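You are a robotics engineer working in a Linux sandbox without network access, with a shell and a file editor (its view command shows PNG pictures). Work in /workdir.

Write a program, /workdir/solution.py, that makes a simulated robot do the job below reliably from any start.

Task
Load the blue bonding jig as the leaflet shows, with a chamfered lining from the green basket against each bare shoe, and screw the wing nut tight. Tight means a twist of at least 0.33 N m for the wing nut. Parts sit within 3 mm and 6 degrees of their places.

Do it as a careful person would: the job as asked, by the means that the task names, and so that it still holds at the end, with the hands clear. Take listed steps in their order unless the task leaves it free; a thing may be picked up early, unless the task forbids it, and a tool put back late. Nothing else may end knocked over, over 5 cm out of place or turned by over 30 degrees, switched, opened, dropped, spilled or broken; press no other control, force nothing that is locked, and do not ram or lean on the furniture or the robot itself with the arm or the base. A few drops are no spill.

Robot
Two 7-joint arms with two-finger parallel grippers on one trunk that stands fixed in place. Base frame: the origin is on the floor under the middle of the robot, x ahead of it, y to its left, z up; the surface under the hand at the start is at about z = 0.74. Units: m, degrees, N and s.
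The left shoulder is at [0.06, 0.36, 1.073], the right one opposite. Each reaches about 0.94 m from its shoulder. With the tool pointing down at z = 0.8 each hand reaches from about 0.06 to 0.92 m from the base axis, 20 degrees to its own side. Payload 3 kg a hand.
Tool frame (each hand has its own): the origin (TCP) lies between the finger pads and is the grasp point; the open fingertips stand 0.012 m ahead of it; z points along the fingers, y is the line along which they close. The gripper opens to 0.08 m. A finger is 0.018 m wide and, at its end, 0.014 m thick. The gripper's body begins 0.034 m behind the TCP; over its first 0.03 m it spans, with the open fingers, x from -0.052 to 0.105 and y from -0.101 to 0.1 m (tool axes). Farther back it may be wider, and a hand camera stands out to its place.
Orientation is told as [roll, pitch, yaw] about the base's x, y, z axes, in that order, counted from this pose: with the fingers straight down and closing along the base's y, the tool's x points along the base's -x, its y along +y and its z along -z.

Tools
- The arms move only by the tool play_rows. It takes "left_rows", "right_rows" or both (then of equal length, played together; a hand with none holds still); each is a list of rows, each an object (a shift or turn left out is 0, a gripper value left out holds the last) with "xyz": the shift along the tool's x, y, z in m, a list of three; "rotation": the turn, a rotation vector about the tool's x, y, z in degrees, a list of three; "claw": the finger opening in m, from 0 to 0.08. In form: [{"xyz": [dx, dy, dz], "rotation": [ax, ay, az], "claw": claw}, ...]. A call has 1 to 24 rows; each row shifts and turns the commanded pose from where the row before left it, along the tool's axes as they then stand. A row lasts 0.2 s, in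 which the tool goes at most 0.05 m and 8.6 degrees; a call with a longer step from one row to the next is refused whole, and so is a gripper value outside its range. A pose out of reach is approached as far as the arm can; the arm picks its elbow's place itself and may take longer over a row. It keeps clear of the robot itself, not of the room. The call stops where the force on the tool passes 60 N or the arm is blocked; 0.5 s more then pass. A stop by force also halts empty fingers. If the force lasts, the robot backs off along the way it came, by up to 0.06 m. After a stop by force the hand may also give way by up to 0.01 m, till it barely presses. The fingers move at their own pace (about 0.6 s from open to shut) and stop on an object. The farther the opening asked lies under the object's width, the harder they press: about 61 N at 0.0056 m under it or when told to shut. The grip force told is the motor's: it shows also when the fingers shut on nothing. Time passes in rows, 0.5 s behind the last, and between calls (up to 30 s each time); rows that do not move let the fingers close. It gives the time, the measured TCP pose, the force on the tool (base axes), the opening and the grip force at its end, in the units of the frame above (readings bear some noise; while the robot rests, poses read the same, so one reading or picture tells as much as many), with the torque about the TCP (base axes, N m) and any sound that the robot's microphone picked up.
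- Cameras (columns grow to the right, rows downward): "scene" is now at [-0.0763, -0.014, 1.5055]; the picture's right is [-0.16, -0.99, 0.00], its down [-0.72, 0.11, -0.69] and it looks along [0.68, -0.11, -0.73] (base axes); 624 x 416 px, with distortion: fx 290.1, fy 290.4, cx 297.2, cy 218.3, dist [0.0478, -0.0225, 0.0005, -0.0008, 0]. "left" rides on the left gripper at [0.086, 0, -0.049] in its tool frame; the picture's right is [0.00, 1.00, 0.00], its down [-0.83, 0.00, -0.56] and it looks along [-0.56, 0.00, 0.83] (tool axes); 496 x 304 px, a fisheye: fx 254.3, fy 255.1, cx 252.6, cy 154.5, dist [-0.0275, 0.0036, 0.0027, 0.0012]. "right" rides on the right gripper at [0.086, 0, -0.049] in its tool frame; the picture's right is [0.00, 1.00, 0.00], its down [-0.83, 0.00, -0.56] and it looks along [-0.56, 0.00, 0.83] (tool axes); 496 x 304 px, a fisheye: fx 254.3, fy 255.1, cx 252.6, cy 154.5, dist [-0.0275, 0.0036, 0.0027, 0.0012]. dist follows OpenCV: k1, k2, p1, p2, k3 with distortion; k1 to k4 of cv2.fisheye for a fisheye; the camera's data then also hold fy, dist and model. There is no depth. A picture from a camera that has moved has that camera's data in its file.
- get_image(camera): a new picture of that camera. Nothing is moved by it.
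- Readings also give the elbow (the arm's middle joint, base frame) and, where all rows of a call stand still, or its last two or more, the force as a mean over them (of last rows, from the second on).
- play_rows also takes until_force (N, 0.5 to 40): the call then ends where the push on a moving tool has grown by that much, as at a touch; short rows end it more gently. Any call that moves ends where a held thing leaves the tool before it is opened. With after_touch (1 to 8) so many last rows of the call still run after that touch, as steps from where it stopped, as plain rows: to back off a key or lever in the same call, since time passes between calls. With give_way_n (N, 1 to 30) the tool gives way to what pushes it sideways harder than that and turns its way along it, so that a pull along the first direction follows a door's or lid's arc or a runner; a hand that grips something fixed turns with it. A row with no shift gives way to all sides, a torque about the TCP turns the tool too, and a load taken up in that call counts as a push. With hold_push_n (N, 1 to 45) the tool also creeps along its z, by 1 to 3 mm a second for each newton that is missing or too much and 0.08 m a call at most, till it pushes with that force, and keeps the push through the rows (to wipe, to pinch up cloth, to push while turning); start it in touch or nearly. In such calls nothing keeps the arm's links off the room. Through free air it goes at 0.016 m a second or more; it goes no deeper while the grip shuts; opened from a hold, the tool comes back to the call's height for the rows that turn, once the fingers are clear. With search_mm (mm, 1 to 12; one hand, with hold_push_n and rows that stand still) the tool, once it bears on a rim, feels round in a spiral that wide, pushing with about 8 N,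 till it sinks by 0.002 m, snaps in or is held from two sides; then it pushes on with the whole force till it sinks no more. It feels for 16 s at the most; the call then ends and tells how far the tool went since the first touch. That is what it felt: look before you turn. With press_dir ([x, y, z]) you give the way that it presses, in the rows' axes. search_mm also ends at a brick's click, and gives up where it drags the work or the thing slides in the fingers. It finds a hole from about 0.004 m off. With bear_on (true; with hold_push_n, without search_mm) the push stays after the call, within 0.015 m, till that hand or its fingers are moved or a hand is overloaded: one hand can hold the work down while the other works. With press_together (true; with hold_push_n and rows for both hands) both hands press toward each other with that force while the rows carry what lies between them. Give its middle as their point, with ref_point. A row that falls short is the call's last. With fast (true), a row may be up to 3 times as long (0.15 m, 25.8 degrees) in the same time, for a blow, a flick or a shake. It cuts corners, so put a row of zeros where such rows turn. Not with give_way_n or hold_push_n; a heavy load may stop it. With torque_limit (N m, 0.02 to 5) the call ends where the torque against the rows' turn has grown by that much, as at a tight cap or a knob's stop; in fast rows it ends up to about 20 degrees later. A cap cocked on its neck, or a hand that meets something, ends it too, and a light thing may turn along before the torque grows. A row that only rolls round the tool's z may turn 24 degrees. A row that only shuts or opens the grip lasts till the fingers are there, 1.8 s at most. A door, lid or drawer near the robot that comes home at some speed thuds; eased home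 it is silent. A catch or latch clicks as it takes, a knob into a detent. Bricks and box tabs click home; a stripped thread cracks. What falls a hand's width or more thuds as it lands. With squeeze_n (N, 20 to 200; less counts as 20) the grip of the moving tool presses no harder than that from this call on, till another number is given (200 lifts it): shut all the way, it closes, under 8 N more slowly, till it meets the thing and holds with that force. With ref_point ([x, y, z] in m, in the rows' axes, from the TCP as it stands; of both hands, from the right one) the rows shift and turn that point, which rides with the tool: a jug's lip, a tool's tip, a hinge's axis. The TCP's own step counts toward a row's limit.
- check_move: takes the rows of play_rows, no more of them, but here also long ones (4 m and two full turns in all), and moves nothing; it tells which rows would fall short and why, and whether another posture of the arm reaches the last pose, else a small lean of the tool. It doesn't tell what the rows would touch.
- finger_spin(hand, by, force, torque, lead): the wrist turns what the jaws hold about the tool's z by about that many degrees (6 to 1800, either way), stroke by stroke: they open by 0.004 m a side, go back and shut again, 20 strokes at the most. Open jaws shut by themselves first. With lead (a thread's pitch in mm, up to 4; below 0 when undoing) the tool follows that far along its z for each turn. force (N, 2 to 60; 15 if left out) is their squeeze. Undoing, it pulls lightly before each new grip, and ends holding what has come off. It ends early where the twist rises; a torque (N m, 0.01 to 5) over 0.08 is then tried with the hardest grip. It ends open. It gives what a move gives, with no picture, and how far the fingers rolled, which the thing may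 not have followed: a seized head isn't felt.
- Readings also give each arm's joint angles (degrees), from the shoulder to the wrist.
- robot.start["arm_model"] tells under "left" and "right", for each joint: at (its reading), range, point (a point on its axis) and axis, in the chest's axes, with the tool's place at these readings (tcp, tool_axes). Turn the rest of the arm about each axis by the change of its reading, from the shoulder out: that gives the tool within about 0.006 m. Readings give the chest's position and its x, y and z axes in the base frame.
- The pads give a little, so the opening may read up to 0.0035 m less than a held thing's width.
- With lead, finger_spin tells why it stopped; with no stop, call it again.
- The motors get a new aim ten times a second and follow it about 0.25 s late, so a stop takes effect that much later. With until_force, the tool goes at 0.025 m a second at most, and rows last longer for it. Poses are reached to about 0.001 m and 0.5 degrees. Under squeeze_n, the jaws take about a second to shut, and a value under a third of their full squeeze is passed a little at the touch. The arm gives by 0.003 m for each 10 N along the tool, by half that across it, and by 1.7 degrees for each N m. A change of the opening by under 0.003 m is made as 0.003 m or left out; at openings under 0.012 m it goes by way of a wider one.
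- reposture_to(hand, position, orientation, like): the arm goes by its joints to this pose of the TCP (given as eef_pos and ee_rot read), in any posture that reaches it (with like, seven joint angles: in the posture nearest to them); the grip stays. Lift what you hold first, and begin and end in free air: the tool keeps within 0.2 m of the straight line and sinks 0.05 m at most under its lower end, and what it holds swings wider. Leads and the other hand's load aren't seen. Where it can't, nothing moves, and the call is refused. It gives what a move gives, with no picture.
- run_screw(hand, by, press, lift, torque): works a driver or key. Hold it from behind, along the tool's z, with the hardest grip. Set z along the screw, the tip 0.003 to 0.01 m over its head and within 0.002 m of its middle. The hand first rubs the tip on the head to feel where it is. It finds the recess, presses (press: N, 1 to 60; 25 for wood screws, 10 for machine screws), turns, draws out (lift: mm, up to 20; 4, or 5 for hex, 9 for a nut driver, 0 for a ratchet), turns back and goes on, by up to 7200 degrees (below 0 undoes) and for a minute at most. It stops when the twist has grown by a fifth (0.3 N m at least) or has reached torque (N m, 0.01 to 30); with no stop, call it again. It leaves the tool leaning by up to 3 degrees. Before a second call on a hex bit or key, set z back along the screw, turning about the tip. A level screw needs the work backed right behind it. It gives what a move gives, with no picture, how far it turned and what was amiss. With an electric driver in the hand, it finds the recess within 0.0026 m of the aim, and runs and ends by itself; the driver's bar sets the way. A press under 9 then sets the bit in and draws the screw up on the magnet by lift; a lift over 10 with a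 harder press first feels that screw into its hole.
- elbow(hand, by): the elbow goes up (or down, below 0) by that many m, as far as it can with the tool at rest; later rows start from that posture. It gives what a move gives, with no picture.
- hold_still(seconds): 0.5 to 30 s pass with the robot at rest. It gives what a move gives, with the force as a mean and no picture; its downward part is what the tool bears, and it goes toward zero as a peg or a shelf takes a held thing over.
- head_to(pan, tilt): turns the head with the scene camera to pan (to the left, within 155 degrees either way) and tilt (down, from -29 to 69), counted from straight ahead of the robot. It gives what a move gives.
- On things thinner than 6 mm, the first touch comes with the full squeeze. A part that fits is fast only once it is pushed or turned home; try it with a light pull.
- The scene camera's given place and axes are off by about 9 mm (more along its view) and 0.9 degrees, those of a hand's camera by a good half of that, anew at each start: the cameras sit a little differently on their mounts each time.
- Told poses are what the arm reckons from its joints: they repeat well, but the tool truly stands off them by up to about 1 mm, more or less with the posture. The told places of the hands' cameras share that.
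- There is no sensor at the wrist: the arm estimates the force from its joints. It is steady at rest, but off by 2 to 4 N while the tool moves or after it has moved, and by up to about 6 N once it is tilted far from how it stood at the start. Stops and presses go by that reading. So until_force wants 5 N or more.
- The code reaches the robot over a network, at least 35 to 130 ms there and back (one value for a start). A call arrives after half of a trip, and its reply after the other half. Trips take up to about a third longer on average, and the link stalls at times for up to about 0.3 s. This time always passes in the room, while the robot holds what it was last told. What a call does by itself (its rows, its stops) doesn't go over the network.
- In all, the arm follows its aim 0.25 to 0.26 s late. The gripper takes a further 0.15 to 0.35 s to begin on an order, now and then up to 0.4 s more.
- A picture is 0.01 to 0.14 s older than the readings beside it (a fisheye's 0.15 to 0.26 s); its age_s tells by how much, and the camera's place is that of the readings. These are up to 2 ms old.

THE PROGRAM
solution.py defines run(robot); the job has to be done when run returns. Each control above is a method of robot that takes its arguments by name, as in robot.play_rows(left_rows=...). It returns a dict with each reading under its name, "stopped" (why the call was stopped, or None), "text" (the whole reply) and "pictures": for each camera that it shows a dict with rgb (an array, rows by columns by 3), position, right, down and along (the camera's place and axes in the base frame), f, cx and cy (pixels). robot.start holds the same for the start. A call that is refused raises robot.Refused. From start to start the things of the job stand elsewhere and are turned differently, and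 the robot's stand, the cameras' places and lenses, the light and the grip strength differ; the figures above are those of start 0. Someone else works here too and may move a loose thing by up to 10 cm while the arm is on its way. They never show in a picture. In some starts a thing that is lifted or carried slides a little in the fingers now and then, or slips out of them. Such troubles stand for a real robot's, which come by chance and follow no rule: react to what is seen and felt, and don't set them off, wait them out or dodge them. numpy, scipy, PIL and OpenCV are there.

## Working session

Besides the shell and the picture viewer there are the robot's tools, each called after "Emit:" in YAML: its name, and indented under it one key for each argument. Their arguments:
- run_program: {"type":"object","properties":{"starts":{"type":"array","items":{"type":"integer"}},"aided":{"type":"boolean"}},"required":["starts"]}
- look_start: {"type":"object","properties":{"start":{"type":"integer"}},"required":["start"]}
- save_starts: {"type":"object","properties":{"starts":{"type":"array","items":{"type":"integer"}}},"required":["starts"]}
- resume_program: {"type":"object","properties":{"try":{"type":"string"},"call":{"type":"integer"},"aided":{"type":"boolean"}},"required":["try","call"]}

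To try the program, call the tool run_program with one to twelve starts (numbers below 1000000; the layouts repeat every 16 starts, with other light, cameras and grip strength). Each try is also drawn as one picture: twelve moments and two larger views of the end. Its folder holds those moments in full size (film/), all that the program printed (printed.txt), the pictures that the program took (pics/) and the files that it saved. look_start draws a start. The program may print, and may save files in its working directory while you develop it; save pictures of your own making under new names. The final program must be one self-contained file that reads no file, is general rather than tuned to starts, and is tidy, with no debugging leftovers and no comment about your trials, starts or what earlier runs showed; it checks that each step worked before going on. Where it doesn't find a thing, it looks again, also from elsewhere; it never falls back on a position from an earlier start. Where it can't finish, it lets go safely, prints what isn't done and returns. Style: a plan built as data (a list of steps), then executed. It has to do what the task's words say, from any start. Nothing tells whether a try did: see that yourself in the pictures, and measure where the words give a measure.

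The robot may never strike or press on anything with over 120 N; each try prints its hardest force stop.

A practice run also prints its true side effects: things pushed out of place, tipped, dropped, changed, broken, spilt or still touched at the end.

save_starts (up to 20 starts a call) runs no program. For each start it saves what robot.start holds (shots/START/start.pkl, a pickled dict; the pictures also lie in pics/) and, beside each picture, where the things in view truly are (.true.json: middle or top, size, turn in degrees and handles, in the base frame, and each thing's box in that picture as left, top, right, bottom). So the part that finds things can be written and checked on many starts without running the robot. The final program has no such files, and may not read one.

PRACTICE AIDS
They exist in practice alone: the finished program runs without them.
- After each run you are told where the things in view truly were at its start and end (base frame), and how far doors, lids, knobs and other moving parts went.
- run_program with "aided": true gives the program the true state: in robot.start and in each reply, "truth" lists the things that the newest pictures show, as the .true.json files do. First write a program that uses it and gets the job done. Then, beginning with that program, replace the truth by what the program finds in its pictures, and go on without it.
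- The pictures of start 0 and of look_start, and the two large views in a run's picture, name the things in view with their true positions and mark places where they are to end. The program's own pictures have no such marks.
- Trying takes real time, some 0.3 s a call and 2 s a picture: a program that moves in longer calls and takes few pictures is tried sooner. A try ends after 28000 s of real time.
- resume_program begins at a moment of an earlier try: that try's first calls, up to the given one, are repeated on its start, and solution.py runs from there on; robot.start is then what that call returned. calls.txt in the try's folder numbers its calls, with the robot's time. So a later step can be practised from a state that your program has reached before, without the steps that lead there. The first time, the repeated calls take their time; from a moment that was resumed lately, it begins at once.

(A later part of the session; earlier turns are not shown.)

```bash
cd /workdir && cat dev/p7_bench.py
```

```text
# ---------------------------------------------------------------- what is known of the bench

TABLE_GUESS, BASKET_HEIGHT, SHOVE, LEEWAY = 0.74, 76.0, 30.0, 44.0
SURE, GOOD, FAIR = 1.45, 1.17, 0.92
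BASKET_CORE, RIM_INSIDE, RIM_OUTSIDE = (0.045, 0.04), (0.137, 0.090), (0.149, 0.102)
BASKET_WALLS = MM * np.vstack(
    [np.c_[wall, np.full(len(wall), z)] for z in (10, 25, 40, 55, 66, 76)
     for wall in [np.vstack(rounded(116 + z * 0.32, 70 + z * 0.3, 25))[::7]]]
    + [np.c_[rim, np.full(len(rim), z)] for z in (66, 76) for rim in [np.vstack(rounded(147, 100, 28))[::7]]])


def level(pose):
    return shift(*pose[:3, 3]) @ turn(z=heading(pose))


def misfit(kind, pose, wanted):
    """How far a part is from a pose: the distance of its middle (mm) and the angle (degrees) that matters."""
    off = inv(wanted) @ pose
    angle = np.hypot(lean(off), wrap(heading(off), kind.period) if kind.period else 0)
    return np.linalg.norm(carry(off, kind.shape.middle) - kind.shape.middle) / MM, angle


def likeliest(views, part, others, freedom):
    """Of a part's fitted pose and those that it is easily mistaken for, the one that the views bear out best."""
    def support(pose):
        return np.mean([Match(v, v.pose, part.kind.shape, pose, [*others, *v.fingers], 2.0).support() for v in views])

    poses = [(support(part.pose), part.pose)]
    if poses[0][0] > 0.4:
        for rival in sorted((part.pose @ change for change in part.kind.lookalikes), key=support)[-3:]:
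            rival = refine_in_all(views, part.kind.shape, rival, others, freedom, (2, 1.5))[0]
            poses.append((support(rival) - 0.02, rival))
    return max(poses, key=lambda pose: pose[0])


@dataclass(eq=False)
class Push:
    """A stroke of the fingertips that shifts a thing."""
    cost: float
    place: tuple                # where their lowest point meets it
    by: np.ndarray
    drags: bool = False         # they press on it from above, rather than against its side

    def is_like(self, other):
        return np.linalg.norm(np.r_[self.place, self.by] - np.r_[other.place, other.by]) < 6 * MM


class Bench:
    """The jig, the table, the parts on both, and the other things that the hands must keep off."""

    def __init__(self):
        self.jig, self.table, self.basket, self.rest = None, TABLE_GUESS, None, None
        self.boards, self.loose, self.placed = [], [], []
        self.ground = []            # places that are known to be on the table
        self.tilted = []            # the poses other than upright at which the part in work has been set down
        self.astray = None          # a part that has left its known place, where it was last seen or felt
        self.homes = {}             # where the basket and the washer's rest stood before anything was pushed

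    # ------------------------------------------------------------ room

    def set_jig(self, pose):
        self.jig, self.table = level(pose), pose[2, 3] - (PLATE_THICK + 0.4) * MM

    def from_stud(self, points):
        return np.linalg.norm(points[..., :2] - self.jig[:2, 3], axis=-1)

    def bodies(self, without=None):
        """What may hide a thing from a camera."""
        return [(JIG, self.jig)] + [part.body for part in self.placed + self.loose if part is not without]

    def clouds(self, without=None, margin=0.0):
        """What a hand must keep off, each with its margin; the jig with its load comes last."""
        clouds = [(board, 12.0) for board in self.boards]
        if self.basket not in (None, without):
            clouds.append((carry(self.basket.pose, BASKET_WALLS), 4.0))
        if self.rest is not None:
            clouds.append((carry(self.rest, REST.cloud), 0.7))
        clouds += [(p.cloud, 1.5) for p in self.loose if p is not without]
        work = [carry(self.jig, JIG.cloud)] + [p.cloud for p in self.placed if p is not without]
        return [(points, max(least, margin)) for points, least in clouds + [(np.vstack(work), 0.7)]]

    def solids(self, without=None):
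        return np.vstack([points for points, _ in self.clouds(without)])

    def floor(self, point):
        """The height of the table or, within the basket, of its bottom."""
        return self.table + BASKET_FLOOR * MM * self.in_basket(point)

    def table_cost(self, tool, boxes):
        """What it costs to have the hand this low; infinite where it comes too close to the table."""
        body = (lowest(tool, BODY_BOXES) - self.table) / MM
        return 0.1 * max(45 - body, 0) if body > 8 and lowest(tool, boxes) > self.floor(tool[:3, 3]) + MM else np.inf

    def in_basket(self, points, half=(0.122, 0.076)):
        return np.all(np.abs(carry(inv(self.basket.pose), points)[..., :2]) < half, -1)

    def screened(self, points, eye):
        """The share of the points that the basket's wall hides from an eye."""
        heights, rim = points[..., 2:], self.table + BASKET_HEIGHT * MM
        at_rim = points + (eye - points) * np.clip((rim - heights) / (eye[2] - heights), 0, 1)
        return np.mean(np.where(self.in_basket(points), ~self.in_basket(at_rim, RIM_INSIDE),
                                self.in_basket(at_rim, RIM_OUTSIDE)))

    def behind_boards(self, point):
        """Whether a point lies at a leaflet's foot or beyond its line, as seen from the jig before it."""
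        for start, *_, end in (board[board[:, 2] < self.table + MM] for board in self.boards):
            back = np.cross(UP, end - start) / np.linalg.norm(end - start)
            if self.from_stud((start + end) / 2) < 0.6 and (self.jig[:3, 3] - start) @ back < -0.15:
                if (point - start) @ back > -0.02:
                    return True
        return False

    def spots_round(self, place):
        """Spots on the table to look at, those nearest to a place first."""
        spots = np.r_[place[:2], self.table] + grid(450, 450, 0, step=150)
        spots = sorted(spots, key=lambda spot: np.linalg.norm(spot - place) + 0.1 * self.from_stud(spot))
        return [spot for spot in spots if self.from_stud(spot) < 0.55 and not self.behind_boards(spot)]

    def free_seats(self, kind, seats):
        """The seats that hold no part of this kind yet, those next to the basket first."""
        taken = [part.pose for part in self.placed if part.kind is kind]
        seats = [seat for seat in self.jig @ seats if all(misfit(kind, pose, seat)[0] > 15 for pose in taken)]
        return sorted(seats, key=lambda seat: np.linalg.norm(carry(seat, kind.shape.middle) - self.basket.middle))

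    def free_places(self, part):
        """Lists of poses at which a part could be set down, well inside the table and clear of other things."""
        kind = part.kind
        hollows = [carry(self.basket.pose, grid(100, 60, 0, step=20)), *(ring.middle for ring in self.known(RINGS))]
        taken = cKDTree(np.vstack([self.solids(without=part), *hollows])[:, :2])
        ground = np.vstack([*self.ground, carry(self.jig, JIG.points), carry(self.basket.pose, BASKET_WALLS)])
        hull = cv2.convexHull(ground[:, :2].astype(np.float32))
        spots = np.r_[self.jig[:2, 3], self.table] + grid(240, 240, 0, step=15)
        inland = np.array([cv2.pointPolygonTest(hull, tuple(spot[:2]), True) for spot in spots])
        room = taken.query(spots[:, :2])[0] - np.linalg.norm(kind.shape.points - kind.shape.middle, axis=1).max()
        merit = np.minimum(room, 0.06) + 0.6 * np.minimum(inland, 0.05) - 0.2 * self.from_stud(spots)
        merit[(room < 0.008) | (inland < -0.01) | (self.from_stud(spots) > 0.24)] = -np.inf
        best = []
        while len(best) < 3 and np.isfinite(merit.max()):
            best.append(spots[merit.argmax()])
            merit[np.linalg.norm(spots - best[-1], axis=1) < 0.09] = -np.inf
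        for tilt, spot in itertools.product([UPRIGHT, *kind.tilts], best):
            poses = [shift(*spot) @ kind.lying(turned) for turned in kind.headings(tilt, 30)]
            yield [pose for pose in poses if abs(pose[0, 2]) < 0.6
                   and not any(np.allclose(pose[:3, :3], used[:3, :3]) for used in self.tilted)]

    def stays_home(self, shape, pose, by):
        """Whether the basket or the washer's rest would still be close to its place after a shift."""
        return np.linalg.norm(pose[:3, 3] + by - self.homes.setdefault(shape, pose[:3, 3])) < LEEWAY * MM

    def ways_out(self, part):
        """The pushes that give a part more room."""
        others, cloud, middle = cKDTree(self.solids()), part.cloud, part.middle
        inland = self.basket.pose if self.in_basket(middle) else self.jig
        bearers = [(shape, pose) for shape, pose in (self.basket.body, (REST, self.rest))
                   if pose is inland or (pose is not None and np.linalg.norm(middle - pose[:3, 3]) < 0.04)]
        nearest = lambda point: cloud[np.linalg.norm((cloud - point)[:, :2], axis=1).argmin()]
        tops = [nearest(middle), nearest(0.35 * middle + 0.65 * nearest(inland[:3, 3]))]
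        arched = part.kind is LININGS and part.pose[2, 0] > 0.7
        for angle in heading(inland) + np.arange(0, 360, 30):
            by = turn(z=angle)[:3, 0] * SHOVE * MM
            room = [others.query(cloud + 2 * MM * UP + share * by)[0].min() / MM for share in np.linspace(0, 1, 5)]
            inward = (inland[:3, 3] - middle) @ by / np.linalg.norm(inland[:3, 3] - middle) / MM
            toward_wall = self.in_basket(middle) and inward < SHOVE / 3 and not self.in_basket(middle + by, BASKET_CORE)
            if (min(room) < min(room[0], 3) - 1 or toward_wall
                    or not all(self.stays_home(*bearer, 0.75 * by) for bearer in bearers)):
                continue
            cost = 0.4 * max(45 - room[-1], 0) + 0.25 * (SHOVE - inward)
            ahead, aside, _ = carry(turn(z=-angle), cloud - middle).T / MM
            rear = middle + ahead[abs(aside) < 6].min() / SHOVE * by
            if not (arched and abs(part.pose[:3, 1] @ by) > 0.7 * SHOVE * MM):      # the fingers would ride up its back
                yield Push(cost, (*rear[:2], cloud[:, 2].min() + 1.8 * MM), by)
                yield Push(cost + 4, (*rear[:2], cloud[abs(aside) < 6, 2].max() - 4 * MM), by)
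            for top in tops:
                if part.kind is not NUTS and not self.in_basket(np.array([top, top - 2.4 * by])).all():
                    yield Push(cost + 12, (*top[:2], cloud[:, 2].max() + 2 * MM), by, drags=True)

    def basket_ways(self, part):
        """The push that takes the basket away from a part beside it or else back to its place, if it meets nothing."""
        basket, others = self.basket.pose, self.solids(without=self.basket)
        if self.in_basket(part.middle):
            by = carry(inv(basket), self.homes.get(BASKET, basket[:3, 3]))
            by[abs(by) < max(*abs(by), 0.018)] = 0
        else:
            beside = self.in_basket(part.middle, np.add(RIM_OUTSIDE, 0.11))
            by = np.array([0, beside * np.copysign(LEEWAY - 4, -carry(inv(basket), part.middle)[1]), 0]) * MM
        place = carry(basket, (*-np.sign(by[:2]) * np.add(RIM_OUTSIDE, 0.021), (BASKET_HEIGHT - 12) * MM))
        by = basket[:3, :3] @ by
        room = cKDTree(others[~self.in_basket(others)]).query(carry(basket, BASKET_WALLS) + by)[0].min()
        if by.any() and room > 0.008 and self.stays_home(BASKET, basket, by):
            yield Push(0.0, place, by)

    def ways_home(self, lining):
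        """The push, just over the shoes, that brings the raised end of a lining down from a rib."""
        side = np.sign(lining.pose[2, 1])
        end = level(lining.pose) @ turn(z=34.6 * side) @ shift(x=52 * MM)
        yield Push(0.0, (*end[:2, 3], self.jig[2, 3] + (SHOE_HEIGHT + 2) * MM), -20 * MM * side * end[:3, 1])

    # ------------------------------------------------------------ parts that lie about

    def known(self, kind):
        if kind is BASKETS:
            return [self.basket] if self.basket.quality else []
        return [part for part in self.loose if part.kind is kind]

    def lose(self, part):
        self.loose.remove(part)
        self.astray = replace(part)

    def can_lie(self, part):
        """Whether a part touches the table, the jig or another part, without being sunk into the first two."""
        cloud = part.cloud
        over_table = cloud[:, 2].min() - self.table
        if over_table < -5 * MM or np.mean(JIG.holds(carry(inv(self.jig), cloud + 4 * MM * UP))) > 0.04:
            return False
        return over_table < 6 * MM or cKDTree(self.solids()).query(cloud)[0].min() < 6 * MM

    def judge(self, view, part, match, others):
        """The quality of a part's fit, which is 0 if too little shows or its hue is wrong."""
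        kind = part.kind
        thing, ground = colours(view, *part.body, others)
        standing_out = np.dot(kind.tint, thing - ground)
        too_pale = kind.hues != GREY and standing_out < 0.25 * any(kind.tint)
        if match.count < 0.35 * len(kind.shape.points) or not has_hue(thing, kind.hues) or too_pale:
            return 0.0
        outline = best_shift([view], kind.shape, [part.pose], np.zeros((1, 3)), others)[0]
        return match.support() + outline + 0.5 * np.clip(standing_out, 0, 1)

    def fit(self, views, guess, others, reaches):
        """Fit a part in some views and judge it."""
        pose, matches = refine_in_all(views, *guess.body, others, guess.freedom, reaches)
        if guess.kind.lookalikes:
            pose = likeliest(views, replace(guess, pose=pose), others, guess.freedom)[1]
            matches = refine_in_all(views, guess.kind.shape, pose, others, guess.freedom, ())[1]
        part = replace(guess, pose=pose)
        qualities = [self.judge(view, part, match, others) for view, match in zip(views, matches)]
        part.quality = np.mean(sorted(qualities)[-2:])
        return part

    def examine(self, view, guess, span, others):
        """Fit a part within span (mm) of a guess."""
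        turns = (0, -6, 6, -12, 12) if guess.kind.period and guess.kind is not BASKETS else (0,)
        pose = best_shift([view], guess.kind.shape, [about(guess.middle, turn(z=a)) @ guess.pose for a in turns],
                          grid(span, span, 0, step=span / 8), others)[1]
        return self.fit([view], replace(guess, pose=pose), others, (3, 2, 1.5))

    def notice(self, view, kind):
        """Add the parts of this kind that a view shows standing on the table or in the basket."""
        centre = view.pose[:3, 3] + view.pose[:3, 2] * (self.table - view.pose[2, 3]) / view.pose[2, 2]
        area = Map(centre, 0.27, 0.004 if kind is BASKETS else 0.0015)
        yaws = np.arange(0, kind.period, {LININGS: 7.5, SHOES: 7.5, BASKETS: 3}.get(kind, 15)) if kind.period else [0]
        for floor in kind.floors:
            for pose in scan(view, area, kind.shape, kind.tint, self.table + floor * MM, yaws,
                             {LININGS: 7, SHOES: 5, BASKETS: 1}.get(kind, 3)):
                guess = Part(kind, pose)
                if kind is LININGS and not self.in_basket(guess.middle):
                    continue
                part = self.examine(view, guess, 12, [])
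                if part.quality > GOOD and np.linalg.norm(part.middle - view.pose[:3, 3]) < 0.42:
                    rest = self.rest_in([view], part.middle, 4, [part.body]) if kind is WASHERS and floor else None
                    part.quality += 0.3 * (rest is not None)
                    self.add(part)
                    if rest is not None and part in self.loose:
                        self.rest = rest
                        return

    def notice_fallen(self, views, spot):
        """Add the part that has gone astray if the views show it near a spot, whichever way up and whatever on."""
        kind, others, found = self.astray.kind, self.bodies(), []
        space, quality = Space(views, spot, others, kind.hues), lambda part: part.quality

        def try_at(pose):
            part = self.fit(views, Part(kind, pose, tumbled=True), others, (4, 3, 2, 1.5))
            if all(np.linalg.norm(part.middle - p.middle) > 0.012 for p in self.placed + self.loose if p.kind is kind):
                found.append(part)

        for leanings in ([UPRIGHT], *([turn(*polar(angle, way)) for way in range(0, 360, 60)] for angle in (18, 38))):
            first = len(found)
            for tilt in (UPRIGHT, *kind.rests):
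                poses = [kind.lying(turned) for leaning in leanings for turned in kind.headings(leaning @ tilt, 10)]
                count = 4 if len(poses) == 1 else 1
                places = [place for pose in poses for place in space.best_places(kind.shape, pose, count)]
                for _, pose in sorted(places, key=lambda place: -place[0])[:4]:
                    try_at(pose)
            for part in sorted(found[first:], key=quality)[-2:]:
                if 0.5 < part.quality < SURE:
                    try_at(best_turn(views, *part.body, (12, 8, 8, 5, 5, 3), grid(3, 3, 3, step=1.5), others))
            part = max(filter(self.can_lie, found), key=quality, default=None)
            print("DBG fallen", *(f"{p.quality:.2f} {(p.middle / MM).round()} {lean(p.pose):.0f}{'' if self.can_lie(p) else '!'};" for p in sorted(found, key=lambda p: -p.quality)[:3]))
            if part and part.quality > SURE:
                break
        if part and part.quality > GOOD:
            self.add(self.settled(part))

    def settled(self, part):
        """A part that is seen on the bare floor, at just the tilt that it must have there; any other as it is."""
        kind, floor = part.kind, self.floor(part.middle)
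        for rest, pose in itertools.product((UPRIGHT, *kind.rests), kind.spun(part.pose)):
            up = pose[:3, :3] @ rest[2, :3]
            if up[2] > np.cos(np.radians(4.5)) and part.cloud[:, 2].min() < floor + 1.2 * MM:
                turned = turn(*np.degrees(np.cross(up, UP))) @ pose
                return Part(kind, shift(*part.middle[:2], floor) @ kind.lying(turned), part.quality)
        return part

    def add(self, part):
        """Keep a sighting, unless a better one or the loaded jig has its place."""
        if part.kind is BASKETS:
            self.basket = part
            return
        rivals = [other for other in self.loose
                  if max(other.overlap(part), part.overlap(other)) > (0.5 if part.tumbled or other.tumbled else 0.2)]
        rank = lambda p: p.quality + 0.45 * (p.kind is CONES)        # the cone's top looks like the washer
        on_plate = np.abs(carry(inv(self.jig), part.middle)[:2]).max() < PLATE * MM
        if (all(rank(other) < rank(part) for other in rivals) and (part.tumbled or not on_plate)
                and not self.behind_boards(part.middle)):
            self.loose = [other for other in self.loose if other not in rivals] + [part]
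            self.ground.append(part.middle)
            if self.astray and self.astray.kind is part.kind and all(other.kind is not part.kind for other in rivals):
                self.astray = None

    def measure_basket(self, views):
        pose = self.basket.pose
        pose = best_shift(views, BASKET, [pose], grid(80, 6, 0, step=2) @ pose[:3, :3].T)[1]
        basket = self.fit(views, Part(BASKETS, pose), [], (3, 2, 1.5))
        print("DBG basket", len(views), round(basket.quality, 2), basket.middle[:2] / MM, heading(basket.pose), as_six(inv(self.basket.pose) @ basket.pose))
        if basket.quality > GOOD:
            self.basket = basket

    def rest_in(self, views, place, span, others, otherwise=None):
        """The pose of the washer's rest, if the views show it within span (mm) of a place."""
        poses = [shift(*place[:2], self.table) @ turn(z=yaw) for yaw in range(0, 180, 6)]
        pose = best_shift(views, REST, poses, grid(span, span, 0, step=2), others, blur=1.5)[1]
        pose, matches = refine_in_all(views, REST, pose, others, [2, 2, 0.4, 0.01, 0.01, 3], (3, 2, 1.5))
        return pose if np.mean([match.support() for match in matches]) > 0.52 else otherwise

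    def look_again(self, view, part):
        """Bring a part's pose up to date; returns whether it is still there."""
        kind = part.kind
        seen = self.examine(view, part, 10, self.bodies(without=part))
        print("DBG again", kind.name, round(seen.quality, 2), as_six(inv(part.pose) @ seen.pose))
        if seen.quality < FAIR:
            self.lose(part)
            return False
        part.pose, part.quality = seen.pose, seen.quality
        if kind is WASHERS and part.middle[2] > self.table + 10 * MM:
            self.rest = self.rest_in([view], part.middle, 4, [part.body], self.rest)
        for other in self.loose:
            if other is not part and np.linalg.norm(other.middle - part.middle) < 0.05:
                seen = self.examine(view, other, 6, self.bodies(without=other))
                other.pose = seen.pose if seen.quality > GOOD else other.pose
        return True

    def look_closely(self, view, part):
        """Fit a part once more, just before the grip; returns whether it is still there, as far as can be seen."""
        if self.screened(part.cloud, view.pose[:3, 3]) > 0.25:
            return True
        others, freedom = self.bodies(without=part), np.minimum(part.freedom, 1)
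        pose, match = refine(view, *part.body, others, freedom, (7, 5, 3, 2, 1.5))
        print("DBG close", round(match.support(), 2), match.count, as_six(inv(part.pose) @ pose))
        if match.support() > 0.5:
            part.pose = pose
        return match.support() > 0.4

    # ------------------------------------------------------------ parts in the hand and on the jig

    def jig_in(self, view, others):
        """The jig as this view has it, which takes up the arm's error at this pose."""
        others = [part.body for part in self.placed + self.loose] + others
        pose, match = refine(view, JIG, self.jig, others, [1.0, 1.0, 0.5, 0.15, 0.15, 0.3], (4, 3, 2, 1.5))
        return pose if match.count > 150 and match.support() > 0.45 else self.jig

    def held_in(self, view, kind, grip):
        """The pose in the tool of a part that may have slid or turned in its grip; None if it is not seen there."""
        shape, tool, others = kind.shape, view.tool, self.bodies()
        pad, gripped = tool @ shift(z=8 * MM), tool @ inv(grip.pose)
        slid = lambda x, pose: pad @ nudge(x) @ inv(pad) @ pose

        def fitted(start, doubt):
            x, (match,) = fit_edges(lambda x: [(view, view.pose, shape, slid(x, start), others + view.fingers)],
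                                    [0.7, 0.4, 0.7, 1.5, 2.0, 1.5], (4, 3, 2, 1.5))
            sideways = as_six(inv(pad) @ slid(x, start) @ inv(gripped) @ pad)[0]
            print("DBG held", round(match.support(), 2), match.count, as_six(inv(pad) @ slid(x, start) @ inv(gripped) @ pad))
            return match.support() - doubt * (1 + abs(sideways)), slid(x, start)

        overhang = carry(inv(grip.pose), shape.middle)[1]
        sags = np.sign(overhang) * np.arange(0, 19, 2) if abs(overhang) > 0.03 else [0]
        fits = [fitted(gripped, 0)]
        for twist in (0, 4, -4, 8, -8):
            poses = [slid([0, 0, 0, sag, swing, twist], gripped)
                     for sag in sags for swing in (0, -3, 3, -6, 6, -10, 10, -18, 18)]
            pose = best_shift([view], shape, poses, (grid(2, 1, 4) + 3 * MM * UP) @ tool[:3, :3].T, others)[1]
            fits.append(fitted(pose, 0.05))
            if max(support for support, _ in fits) > 0.76:
                break
            pose = best_turn([view], shape, pose, (4, 3, 2, 1), grid(1, 1, 1) @ tool[:3, :3].T, others)
            fits.append(fitted(pose, 0.05))
        support, pose = max(fits, key=lambda fit: fit[0])
        if kind is LININGS:
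            fits = [likeliest([view], Part(kind, start), others, np.ones(6)) for start in (fits[0][1], pose)]
            support, pose = max([(support + 0.05, pose), *fits], key=lambda fit: fit[0])
        return inv(tool) @ pose if support > 0.4 else None

    def seated_in(self, views, kind, seat):
        """The part near a seat as some views show it, and how far it is from that seat; the last view is a new one."""
        others, view = self.bodies(), views[-1]
        if kind is NUTS:
            poses = [seat @ turn(z=angle) for angle in range(0, 180, 4)]
            turned = best_shift([view], NUT, poses, grid(2, 2, 2), others, blur=1.5)[1]
            seat = seat @ turn(z=heading(inv(seat) @ turned))
        view.pose = self.jig @ inv(level(self.jig_in(view, [(kind.shape, seat)]))) @ view.pose
        perched = [best_shift(views, kind.shape, [seat @ perch], grid(4, 4, 6) + 5 * MM * UP, others)[1]
                   for perch in (UPRIGHT, *kind.perches)]
        fits, freedom = [], [1.5, 1.5, 1.5, 2, 2, 2 if kind.period else 0.01]
        for start in (seat, *perched):
            pose, matches = refine_in_all(views, kind.shape, start, others, freedom, (4, 3, 2, 1.5))
            fits.append(Part(kind, pose, np.mean([match.support() for match in matches]), tumbled=True))
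        part = max(fits, key=lambda fit: fit.quality + 0.03 * (fit is fits[0]))
        return part, misfit(kind, part.pose, seat)
```

```bash
cd /workdir && sed -n 1,340p dev/p8_job.py
```

```text
# ---------------------------------------------------------------- doing the job

HOVER, ATTEMPTS, WOUND_BACK = 55.0, 14, 140.0
LOOSE_PARTS_HEIGHT, CLUTTER_HEIGHT = 0.029, 0.048
FEELERS = MM * np.array([(0, 0), (0, 0), (1.4, 0), (-1.4, 0), (0, 1.4), (0, -1.4)])


@dataclass
class Way:
    """How a part gets to a seat: grasp is the tool's pose at the grip, held the part's pose in the tool."""
    hand: Hand
    grip: Grip
    part: Part
    grasp: np.ndarray
    held: np.ndarray
    seat: np.ndarray


class Job:
    def __init__(self, robot):
        self.robot, self.bench = robot, Bench()
        self.hands = [Hand(robot, "right"), Hand(robot, "left")]
        self.active, self.scene = None, None
        self.way, self.holding = None, False
        self.failures = []          # ways that ended in trouble
        self.pushes = []            # pushes that have been made
        self.troubles = Trouble, robot.Refused, ValueError, IndexError      # the last two: a fit with nothing to go by

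    # ------------------------------------------------------------ getting about

    def travel(self, hand, goal, load=None, opening=None):
        """Rise, cross at the least height that clears everything, and come down on the goal."""
        bench, start, boxes = self.bench, hand.aim, hand_boxes(max(hand.opening, opening or 0), 0)
        if load is not None:
            boxes = np.concatenate([boxes, [[load.min(0), load.max(0)]]])
        clouds = bench.clouds(margin=7.0)

        def clear(pose):
            unseen = LOOSE_PARTS_HEIGHT if bench.from_stud(pose[:3, 3]) < 0.26 else CLUTTER_HEIGHT
            return (np.isfinite(hand.strain(pose, 12)) and lowest(pose, boxes) > bench.table + unseen
                    and lowest(pose, BODY_BOXES) > bench.table + CLUTTER_HEIGHT
                    and np.isfinite(crowding(pose, boxes, clouds)))

        bearing = hand.bearing((start[:3, 3] + goal[:3, 3]) / 2)
        detours = [[]] + [[tool_pose((*(hand.shoulder[:2] + polar(away, bearing)), 0), yaw_of(like))]
                          for away in (0.55, 0.42) for like in (start, goal)]
        heights = bench.table + np.arange(0.06 if load is None else 0.044, 0.33, 0.009)
        for detour, height in itertools.product(detours, heights):
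            stops = [at_least(pose, height) for pose in (start, *detour, goal)]
            if all(map(clear, stops)) and all(clear(p) for a, b in zip(stops, stops[1:]) for p in hand.path(a, b, 15)):
                hand.move(*stops, goal, stride=STRIDE if load is None else LOADED_STRIDE, opening=opening)
                return
        raise Trouble(f"the {hand.side} hand has no clear way")

    def unwind(self, hand):
        """Bring an arm that has wound itself up back to its first posture, high over the table."""
        if hand.wound_up():
            with suppress(Trouble):
                hand.move(at_least(hand.aim, self.bench.table + 0.27), stride=LOADED_STRIDE)
            hand.reposture()
            print("DBG unwound", hand.joints)

    def reluctance(self, hand):
        """What it costs to change to a hand; much, if its camera could not be calibrated."""
        return 2 * (hand is not self.active) + (not hand.calibrated) * (1.5 + 20 * hand.calibrations)

    def use(self, hand):
        """Make this the hand at work: the other one goes aside, and this one's camera is calibrated."""
        if self.active:
            self.unwind(self.active)
        if self.active not in (None, hand):
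            self.travel(self.active, self.active.park)
        self.active = hand
        if not hand.calibrated:
            self.calibrate(hand)

    def viewpoint(self, hand, target, distance, yaw, pitch):
        """The cost and the pose of the best look at a target, near this heading (from the arm's) and pitch."""
        bench, boxes, clouds = self.bench, hand_boxes(OPEN), self.bench.clouds(margin=15.0)

        def hindrance(pose):
            if lowest(pose, boxes) < bench.table + 0.088:
                return np.inf
            return crowding(pose, boxes, clouds) + 3 * bench.screened(target, (pose @ hand.camera)[:3, 3])

        poses = [(0.03 * abs(y) + 0.1 * abs(p) + hand.strain(pose), pose)
                 for y in (0, 25, -25, 50, -50) for p in (0, -10, -20, -30, -40) if pitch + p > -26
                 for pose in [hand.looking_at(target, distance, hand.bearing(target) + yaw + y, pitch + p)]]
        return cheapest(poses, hindrance)

    # ------------------------------------------------------------ finding things

    def get_bearings(self):
        """Put both arms aside and find the jig, the basket and the leaflets with the head's camera."""
        for hand in self.hands:
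            hand.move(hand.park, opening=OPEN)
        pan, tilt = self.robot.start["head pan, tilt"]
        for turned in (0, 30, -30, 60, -60):
            if turned:
                self.robot.head_to(pan=pan + turned, tilt=tilt)
            self.scene = View(self.robot.get_image(camera="scene")["pictures"]["scene"])
            jig = find_blue_plate(self.scene, Map((0.6, 0), 0.7, 0.003), TABLE_GUESS + PLATE_THICK * MM)
            if jig is not None:
                self.bench.set_jig(jig)
                self.map_room()
                return
        raise Trouble("the blue jig was not found")

    def map_room(self):
        """Place the basket and the leaflets by the head's picture, shifted so that its jig falls on the known one."""
        bench, jig = self.bench, self.bench.jig[:3, 3]
        shown = find_blue_plate(self.scene, Map(jig, 0.2, 0.003), jig[2])
        if shown is not None:
            self.scene.pose = shift(*(jig - shown[:3, 3])) @ self.scene.pose
        beyond = np.linalg.norm(jig[:2] - self.scene.pose[:2, 3])
        bench.boards = find_boards(self.scene, Map(jig, 0.8, 0.003), bench.table, beyond)
        guess, = scan(self.scene, Map(jig, 0.5, 0.004), BASKET, BASKETS.tint, bench.table, np.arange(0, 180, 3), 1)
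        bench.basket = Part(BASKETS, guess)

    def calibrate(self, hand):
        """Look at the jig from several sides to learn where it is and how the hand's camera truly sits."""
        bench, first = self.bench, not any(h.calibrated for h in self.hands)
        views, spotted, guess = [], [], bench.jig
        hand.calibrations += 1
        for distance, yaw, pitch in ((0.21, 0, 25), (0.17, -75, 22), (0.17, 0, -15), (0.17, 75, 22), (0.17, 60, -5),
                                     (0.19, -45, 0), (0.24, 30, 15), (0.24, -30, 15)):
            pose = self.viewpoint(hand, guess[:3, 3] + 0.01 * UP, distance, yaw, pitch)[1]
            if pose is None or len(views) == 5:
                continue
            self.travel(hand, pose, opening=OPEN)
            view = hand.look()
            unsure = first and not views
            if unsure:
                plate = find_blue_plate(view, Map(guess[:3, 3], 0.16, 0.002), guess[2, 3])
                guess = guess if plate is None else plate
            others = [(p.kind.shape, p.pose) for p in bench.placed]
            support, jig = spot_jig(view, guess, others, (0, 90, 180, 270) if unsure else (0,))
            if support > 0.6:
                views, spotted, guess = views + [view], spotted + [jig], level(jig)
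        if len(views) < 3:
            raise Trouble(f"the {hand.side} camera does not make out the jig")
        hand.mount, jig = calibrate(views, spotted)
        hand.calibrated = True
        print("DBG calibrated", hand.side, len(views), as_six(hand.mount), as_six(jig))
        if first:
            bench.set_jig(jig)
            self.map_room()

    def find_basket(self):
        """Find the basket, and measure it from two more sides, since one view may cut off its ends."""
        bench = self.bench
        bench.basket.quality = 0.0
        self.survey({BASKETS: 1}, bench.basket.middle)
        if views := [view for yaw in (50, -50) if (view := self.look_at(bench.basket.middle, 0.25, yaw, 18))]:
            bench.measure_basket(views)

    def take_stock(self):
        self.use(self.hands[0])
        self.find_basket()
        self.survey({SHOES: 3, RINGS: 1, CONES: 1, WASHERS: 1, NUTS: 1})

    def look_at(self, spot, distance, yaw, pitch):
        """A view of a spot by the hand that has it easier, or None if neither gets there."""
        looks = [(cost + 2 * self.reluctance(hand), hand, pose) for hand in self.hands
                 for cost, pose in [self.viewpoint(hand, spot, distance, yaw, pitch)] if pose is not None]
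        if looks:
            _, hand, pose = min(looks, key=lambda look: look[0])
            self.use(hand)
            with suppress(Trouble):
                self.travel(hand, pose, opening=OPEN)
                return hand.look()
        return None

    def survey(self, wanted, near=None):
        """Look over the table, outward from a place, till as many of each kind are known as wanted."""
        bench = self.bench
        missing = lambda: [kind for kind, count in wanted.items() if len(bench.known(kind)) < count]
        away = bench.jig[:3, 3] - bench.basket.middle
        spots = bench.spots_round(bench.jig[:3, 3] + 0.13 * away / np.linalg.norm(away) if near is None else near)
        for yaw, distance in ((0, 0.27), (60, 0.22), (-60, 0.22)):
            views = []
            for spot in spots[:40 if yaw == 0 else 9]:
                if not missing():
                    return
                if not any(v.shows_well(spot) for v in views) and (view := self.look_at(spot, distance, yaw, 22)):
                    views.append(view)
                    for kind in missing():
                        bench.notice(view, kind)
                    print("DBG survey", spot, [(p.kind.name, round(p.quality, 2)) for p in bench.loose])
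            if missing() and yaw == 0:      # a doubtful sighting may stand in the missing part's place
                bench.loose = [part for part in bench.loose if part.quality > SURE]

    def search(self):
        """Look for the part that has gone astray: round its last place from three sides, then all over the table."""
        bench, lost = self.bench, self.bench.astray
        if lost.kind is LININGS:
            self.find_basket()
        for spot in bench.spots_round(lost.middle)[:9]:
            views = [view for yaw in (-50, 0, 50) if (view := self.look_at(spot, 0.22, yaw, 22 - abs(yaw) / 3))]
            if len(views) > 1:
                if lost.kind is WASHERS and bench.rest is not None:
                    bench.rest = bench.rest_in(views, bench.rest[:3, 3], 40, bench.bodies(), bench.rest)
                bench.notice_fallen(views, spot)
            for view in views:
                if bench.astray:
                    bench.notice(view, lost.kind)
            if not bench.astray:
                return
        self.survey({lost.kind: len(bench.known(lost.kind)) + 1}, lost.middle)
        bench.astray = None

    def find(self, kind):
        """The parts of a kind to choose from; one that lies on the jig goes first."""
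        bench = self.bench
        if not bench.astray and not bench.known(kind):
            self.survey({kind: 1}, bench.basket.middle if kind is LININGS else None)
            if not bench.known(kind):
                bench.astray = Part(kind, bench.basket.pose if kind is LININGS else bench.jig)
        if bench.astray:
            self.search()
        if not bench.known(kind):
            raise Hopeless(f"no {kind.name} was found")
        return [part for part in bench.known(kind) if bench.from_stud(part.cloud).min() < 0.065] or bench.known(kind)

    # ------------------------------------------------------------ choosing a way

    def grasp_cost(self, hand, grip, part, grasp):
        boxes = hand_boxes(grip.opening, grip.width)
        cost = self.bench.table_cost(grasp, boxes) + 0.1 * hand.strain(raised(grasp, HOVER), 8)
        if not np.isfinite(cost) or gap(grasp, BODY_BOXES, part.cloud) < 4:
            return np.inf
        way_in = (gap(raised(grasp, by), hand_boxes(grip.opening), part.cloud) for by in (0, 6, 12))
        if lean(part.pose) > 10 and min(way_in) < 0.5:
            return np.inf
        cost += 8 * min(self.bench.screened(part.cloud[::20], (raised(grasp, 12) @ hand.camera)[:3, 3]), 0.6)
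        for failed in self.failures:
            cost += 3 * (failed.hand is hand) * np.exp(-np.sum((as_six(inv(failed.grasp) @ grasp) / 25) ** 2))
        clouds = self.bench.clouds(without=part)
        return cost + crowding(grasp, boxes, clouds) + 2 * max(2.5 - gap(grasp, boxes, clouds[-1][0]), 0)

    def release(self, grip, part, tool):
        """The cost of letting a part go with the tool at this pose, and how far (mm) above it that has to be."""
        bench, fall, boxes = self.bench, part.kind.fall, hand_boxes(grip.loose, grip.width)
        if not np.isfinite(bench.table_cost(raised(tool, fall), boxes)):
            return np.inf, fall
        clouds = bench.clouds(without=part)
        cost = lambda by, clouds: bench.table_cost(raised(tool, by), boxes) + crowding(raised(tool, by), boxes, clouds)
        free = lambda by: np.isfinite(cost(by, clouds))
        low, high = 0.0, 0.0 if free(0) else fall
        if not free(high):
            return np.inf, fall
        while high - low > 0.6:
            low, high = (low, (low + high) / 2) if free((low + high) / 2) else ((low + high) / 2, high)
        return 0.12 * high + cost(high, clouds[:-1]), high

    def best_seat(self, hand, grip, part, seats, twist):
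        """The cost of putting a held part on the easiest seat, and that seat; the wrist is now at this twist."""
        twist, weight = (WOUND_BACK, 0.05) if part.kind is NUTS else (twist, 0.003)
        ends = [(hand.strain(seat @ grip.pose), seat) for place in seats for seat in part.kind.spun(place)]
        ends = [(cost + weight * abs(hand.twist(seat @ grip.pose) - twist), seat)
                for cost, seat in ends if np.isfinite(cost)]
        return cheapest(ends, lambda seat: self.release(grip, part, seat @ grip.pose)[0])

    def chooser(self, grips, parts):
        """A function that gives the easiest way to bring one of the parts to one of some seats, or None."""
        @cache
        def best_grasp(hand, grip):
            costs, motions = grip.slack
            grasps = [(hand.strain(grasp) + cost, (part, grasp))
                      for part in parts for pose in part.kind.spun(part.pose) @ grip.pose if pose[2, 2] < 0
                      for cost, grasp in zip(costs, pose @ motions)]
            return cheapest(grasps, lambda item: self.grasp_cost(hand, grip, *item))

        def choose(seats):
            ways = {}

            def effort(option):
                hand, grip = option
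                if all((seat @ grip.pose)[2, 2] >= 0 for seat in seats):
                    return np.inf
                taking, taken = best_grasp(hand, grip)
                if taken is None:
                    return np.inf
                putting, seat = self.best_seat(hand, grip, taken[0], seats, hand.twist(taken[1]))
                ways[option] = Way(hand, grip, *taken, inv(grip.pose), seat)
                return taking + putting

            options = [(self.reluctance(hand) + grip.cost, (hand, grip)) for hand in self.hands for grip in grips]
            option = cheapest(options, effort)[1]
            print("DBG choose", option[0].side, as_six(option[1].pose @ shift(z=0.012))[:3], option[1].opening, "lean", *(round(lean(p)) for p in (ways[option].part.pose, ways[option].seat, ways[option].grasp @ DOWN, ways[option].seat @ option[1].pose @ DOWN))) if option and parts[0].quality else 0
            return ways.get(option)

        return choose

    def way_for(self, parts, seats):
        """A way to a seat on the jig or else to a better place on the table, and which it is; None if there is none."""
        kind = parts[0].kind
        choose = self.chooser(kind.grips, [part for part in parts if lean(part.pose) < 10])
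        if way := (kind is LININGS and choose(seats[:1])) or choose(seats):
            return way, True
        for part in sorted(parts, key=lambda part: lean(part.pose)):
            choose = self.chooser([*kind.grips, *kind.other_grips], [part])
            for places in self.bench.free_places(part):
                while way := choose(places):
                    if lean(way.seat) > 1 or self.chooser(kind.grips, [Part(kind, way.seat)])(seats):
                        return way, False
                    places = [place for place in places if misfit(kind, place, way.seat)[1] > 1]
        return None

    # ------------------------------------------------------------ pushing

    def stroke(self, thing, push, turned, clouds):
        """The cost of a push with the tool turned this way, and the hand with its poses and openings along it.

        While one finger drags a part over the basket's bottom, the other stays at the wall and holds the basket back.
        """
        bench, length, found = self.bench, np.linalg.norm(push.by) / MM, (np.inf, None)
        corner = -np.sign(turned[2, :3].round(2)) * FINGER_BOXES[0, 1] * MM
        start, way = shift(*push.place) @ turned @ shift(*-corner), push.by / length
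        pries, gone = push.drags and bench.in_basket(thing.middle), np.linspace(0, length + 4, 10)
        if pries and abs(start[:3, 0] @ way) > 0.1 * MM:
            return found
        while not push.drags and gap(start, hand_boxes(0), thing.cloud) < 2.5:
            start = shift(*-3 * way) @ start
        hand = min(self.hands, key=lambda hand: self.reluctance(hand) + hand.strain(start))
        for first in range(0, 45 if pries else 1, 4):
            cost, openings = self.reluctance(hand), first + pries * gone
            poses = [shift(*by * way) @ start @ shift(y=-np.copysign(opening / 2 * MM, start[:3, 1] @ way))
                     for by, opening in zip(gone, openings)]
            for i, by in itertools.product((0, 9, 4), (-4 * push.drags, 25)):
                pose, boxes = raised(poses[i], by), hand_boxes(openings[i])
                cost += (hand.strain(pose) + bench.table_cost(pose, boxes) + crowding(pose, boxes, clouds)) / 6
                if np.isinf(cost):
                    return found
            found = cost, (hand, poses, openings)
        return found

    def shove(self, thing, pushes, outlook=lambda *by: 0):
```

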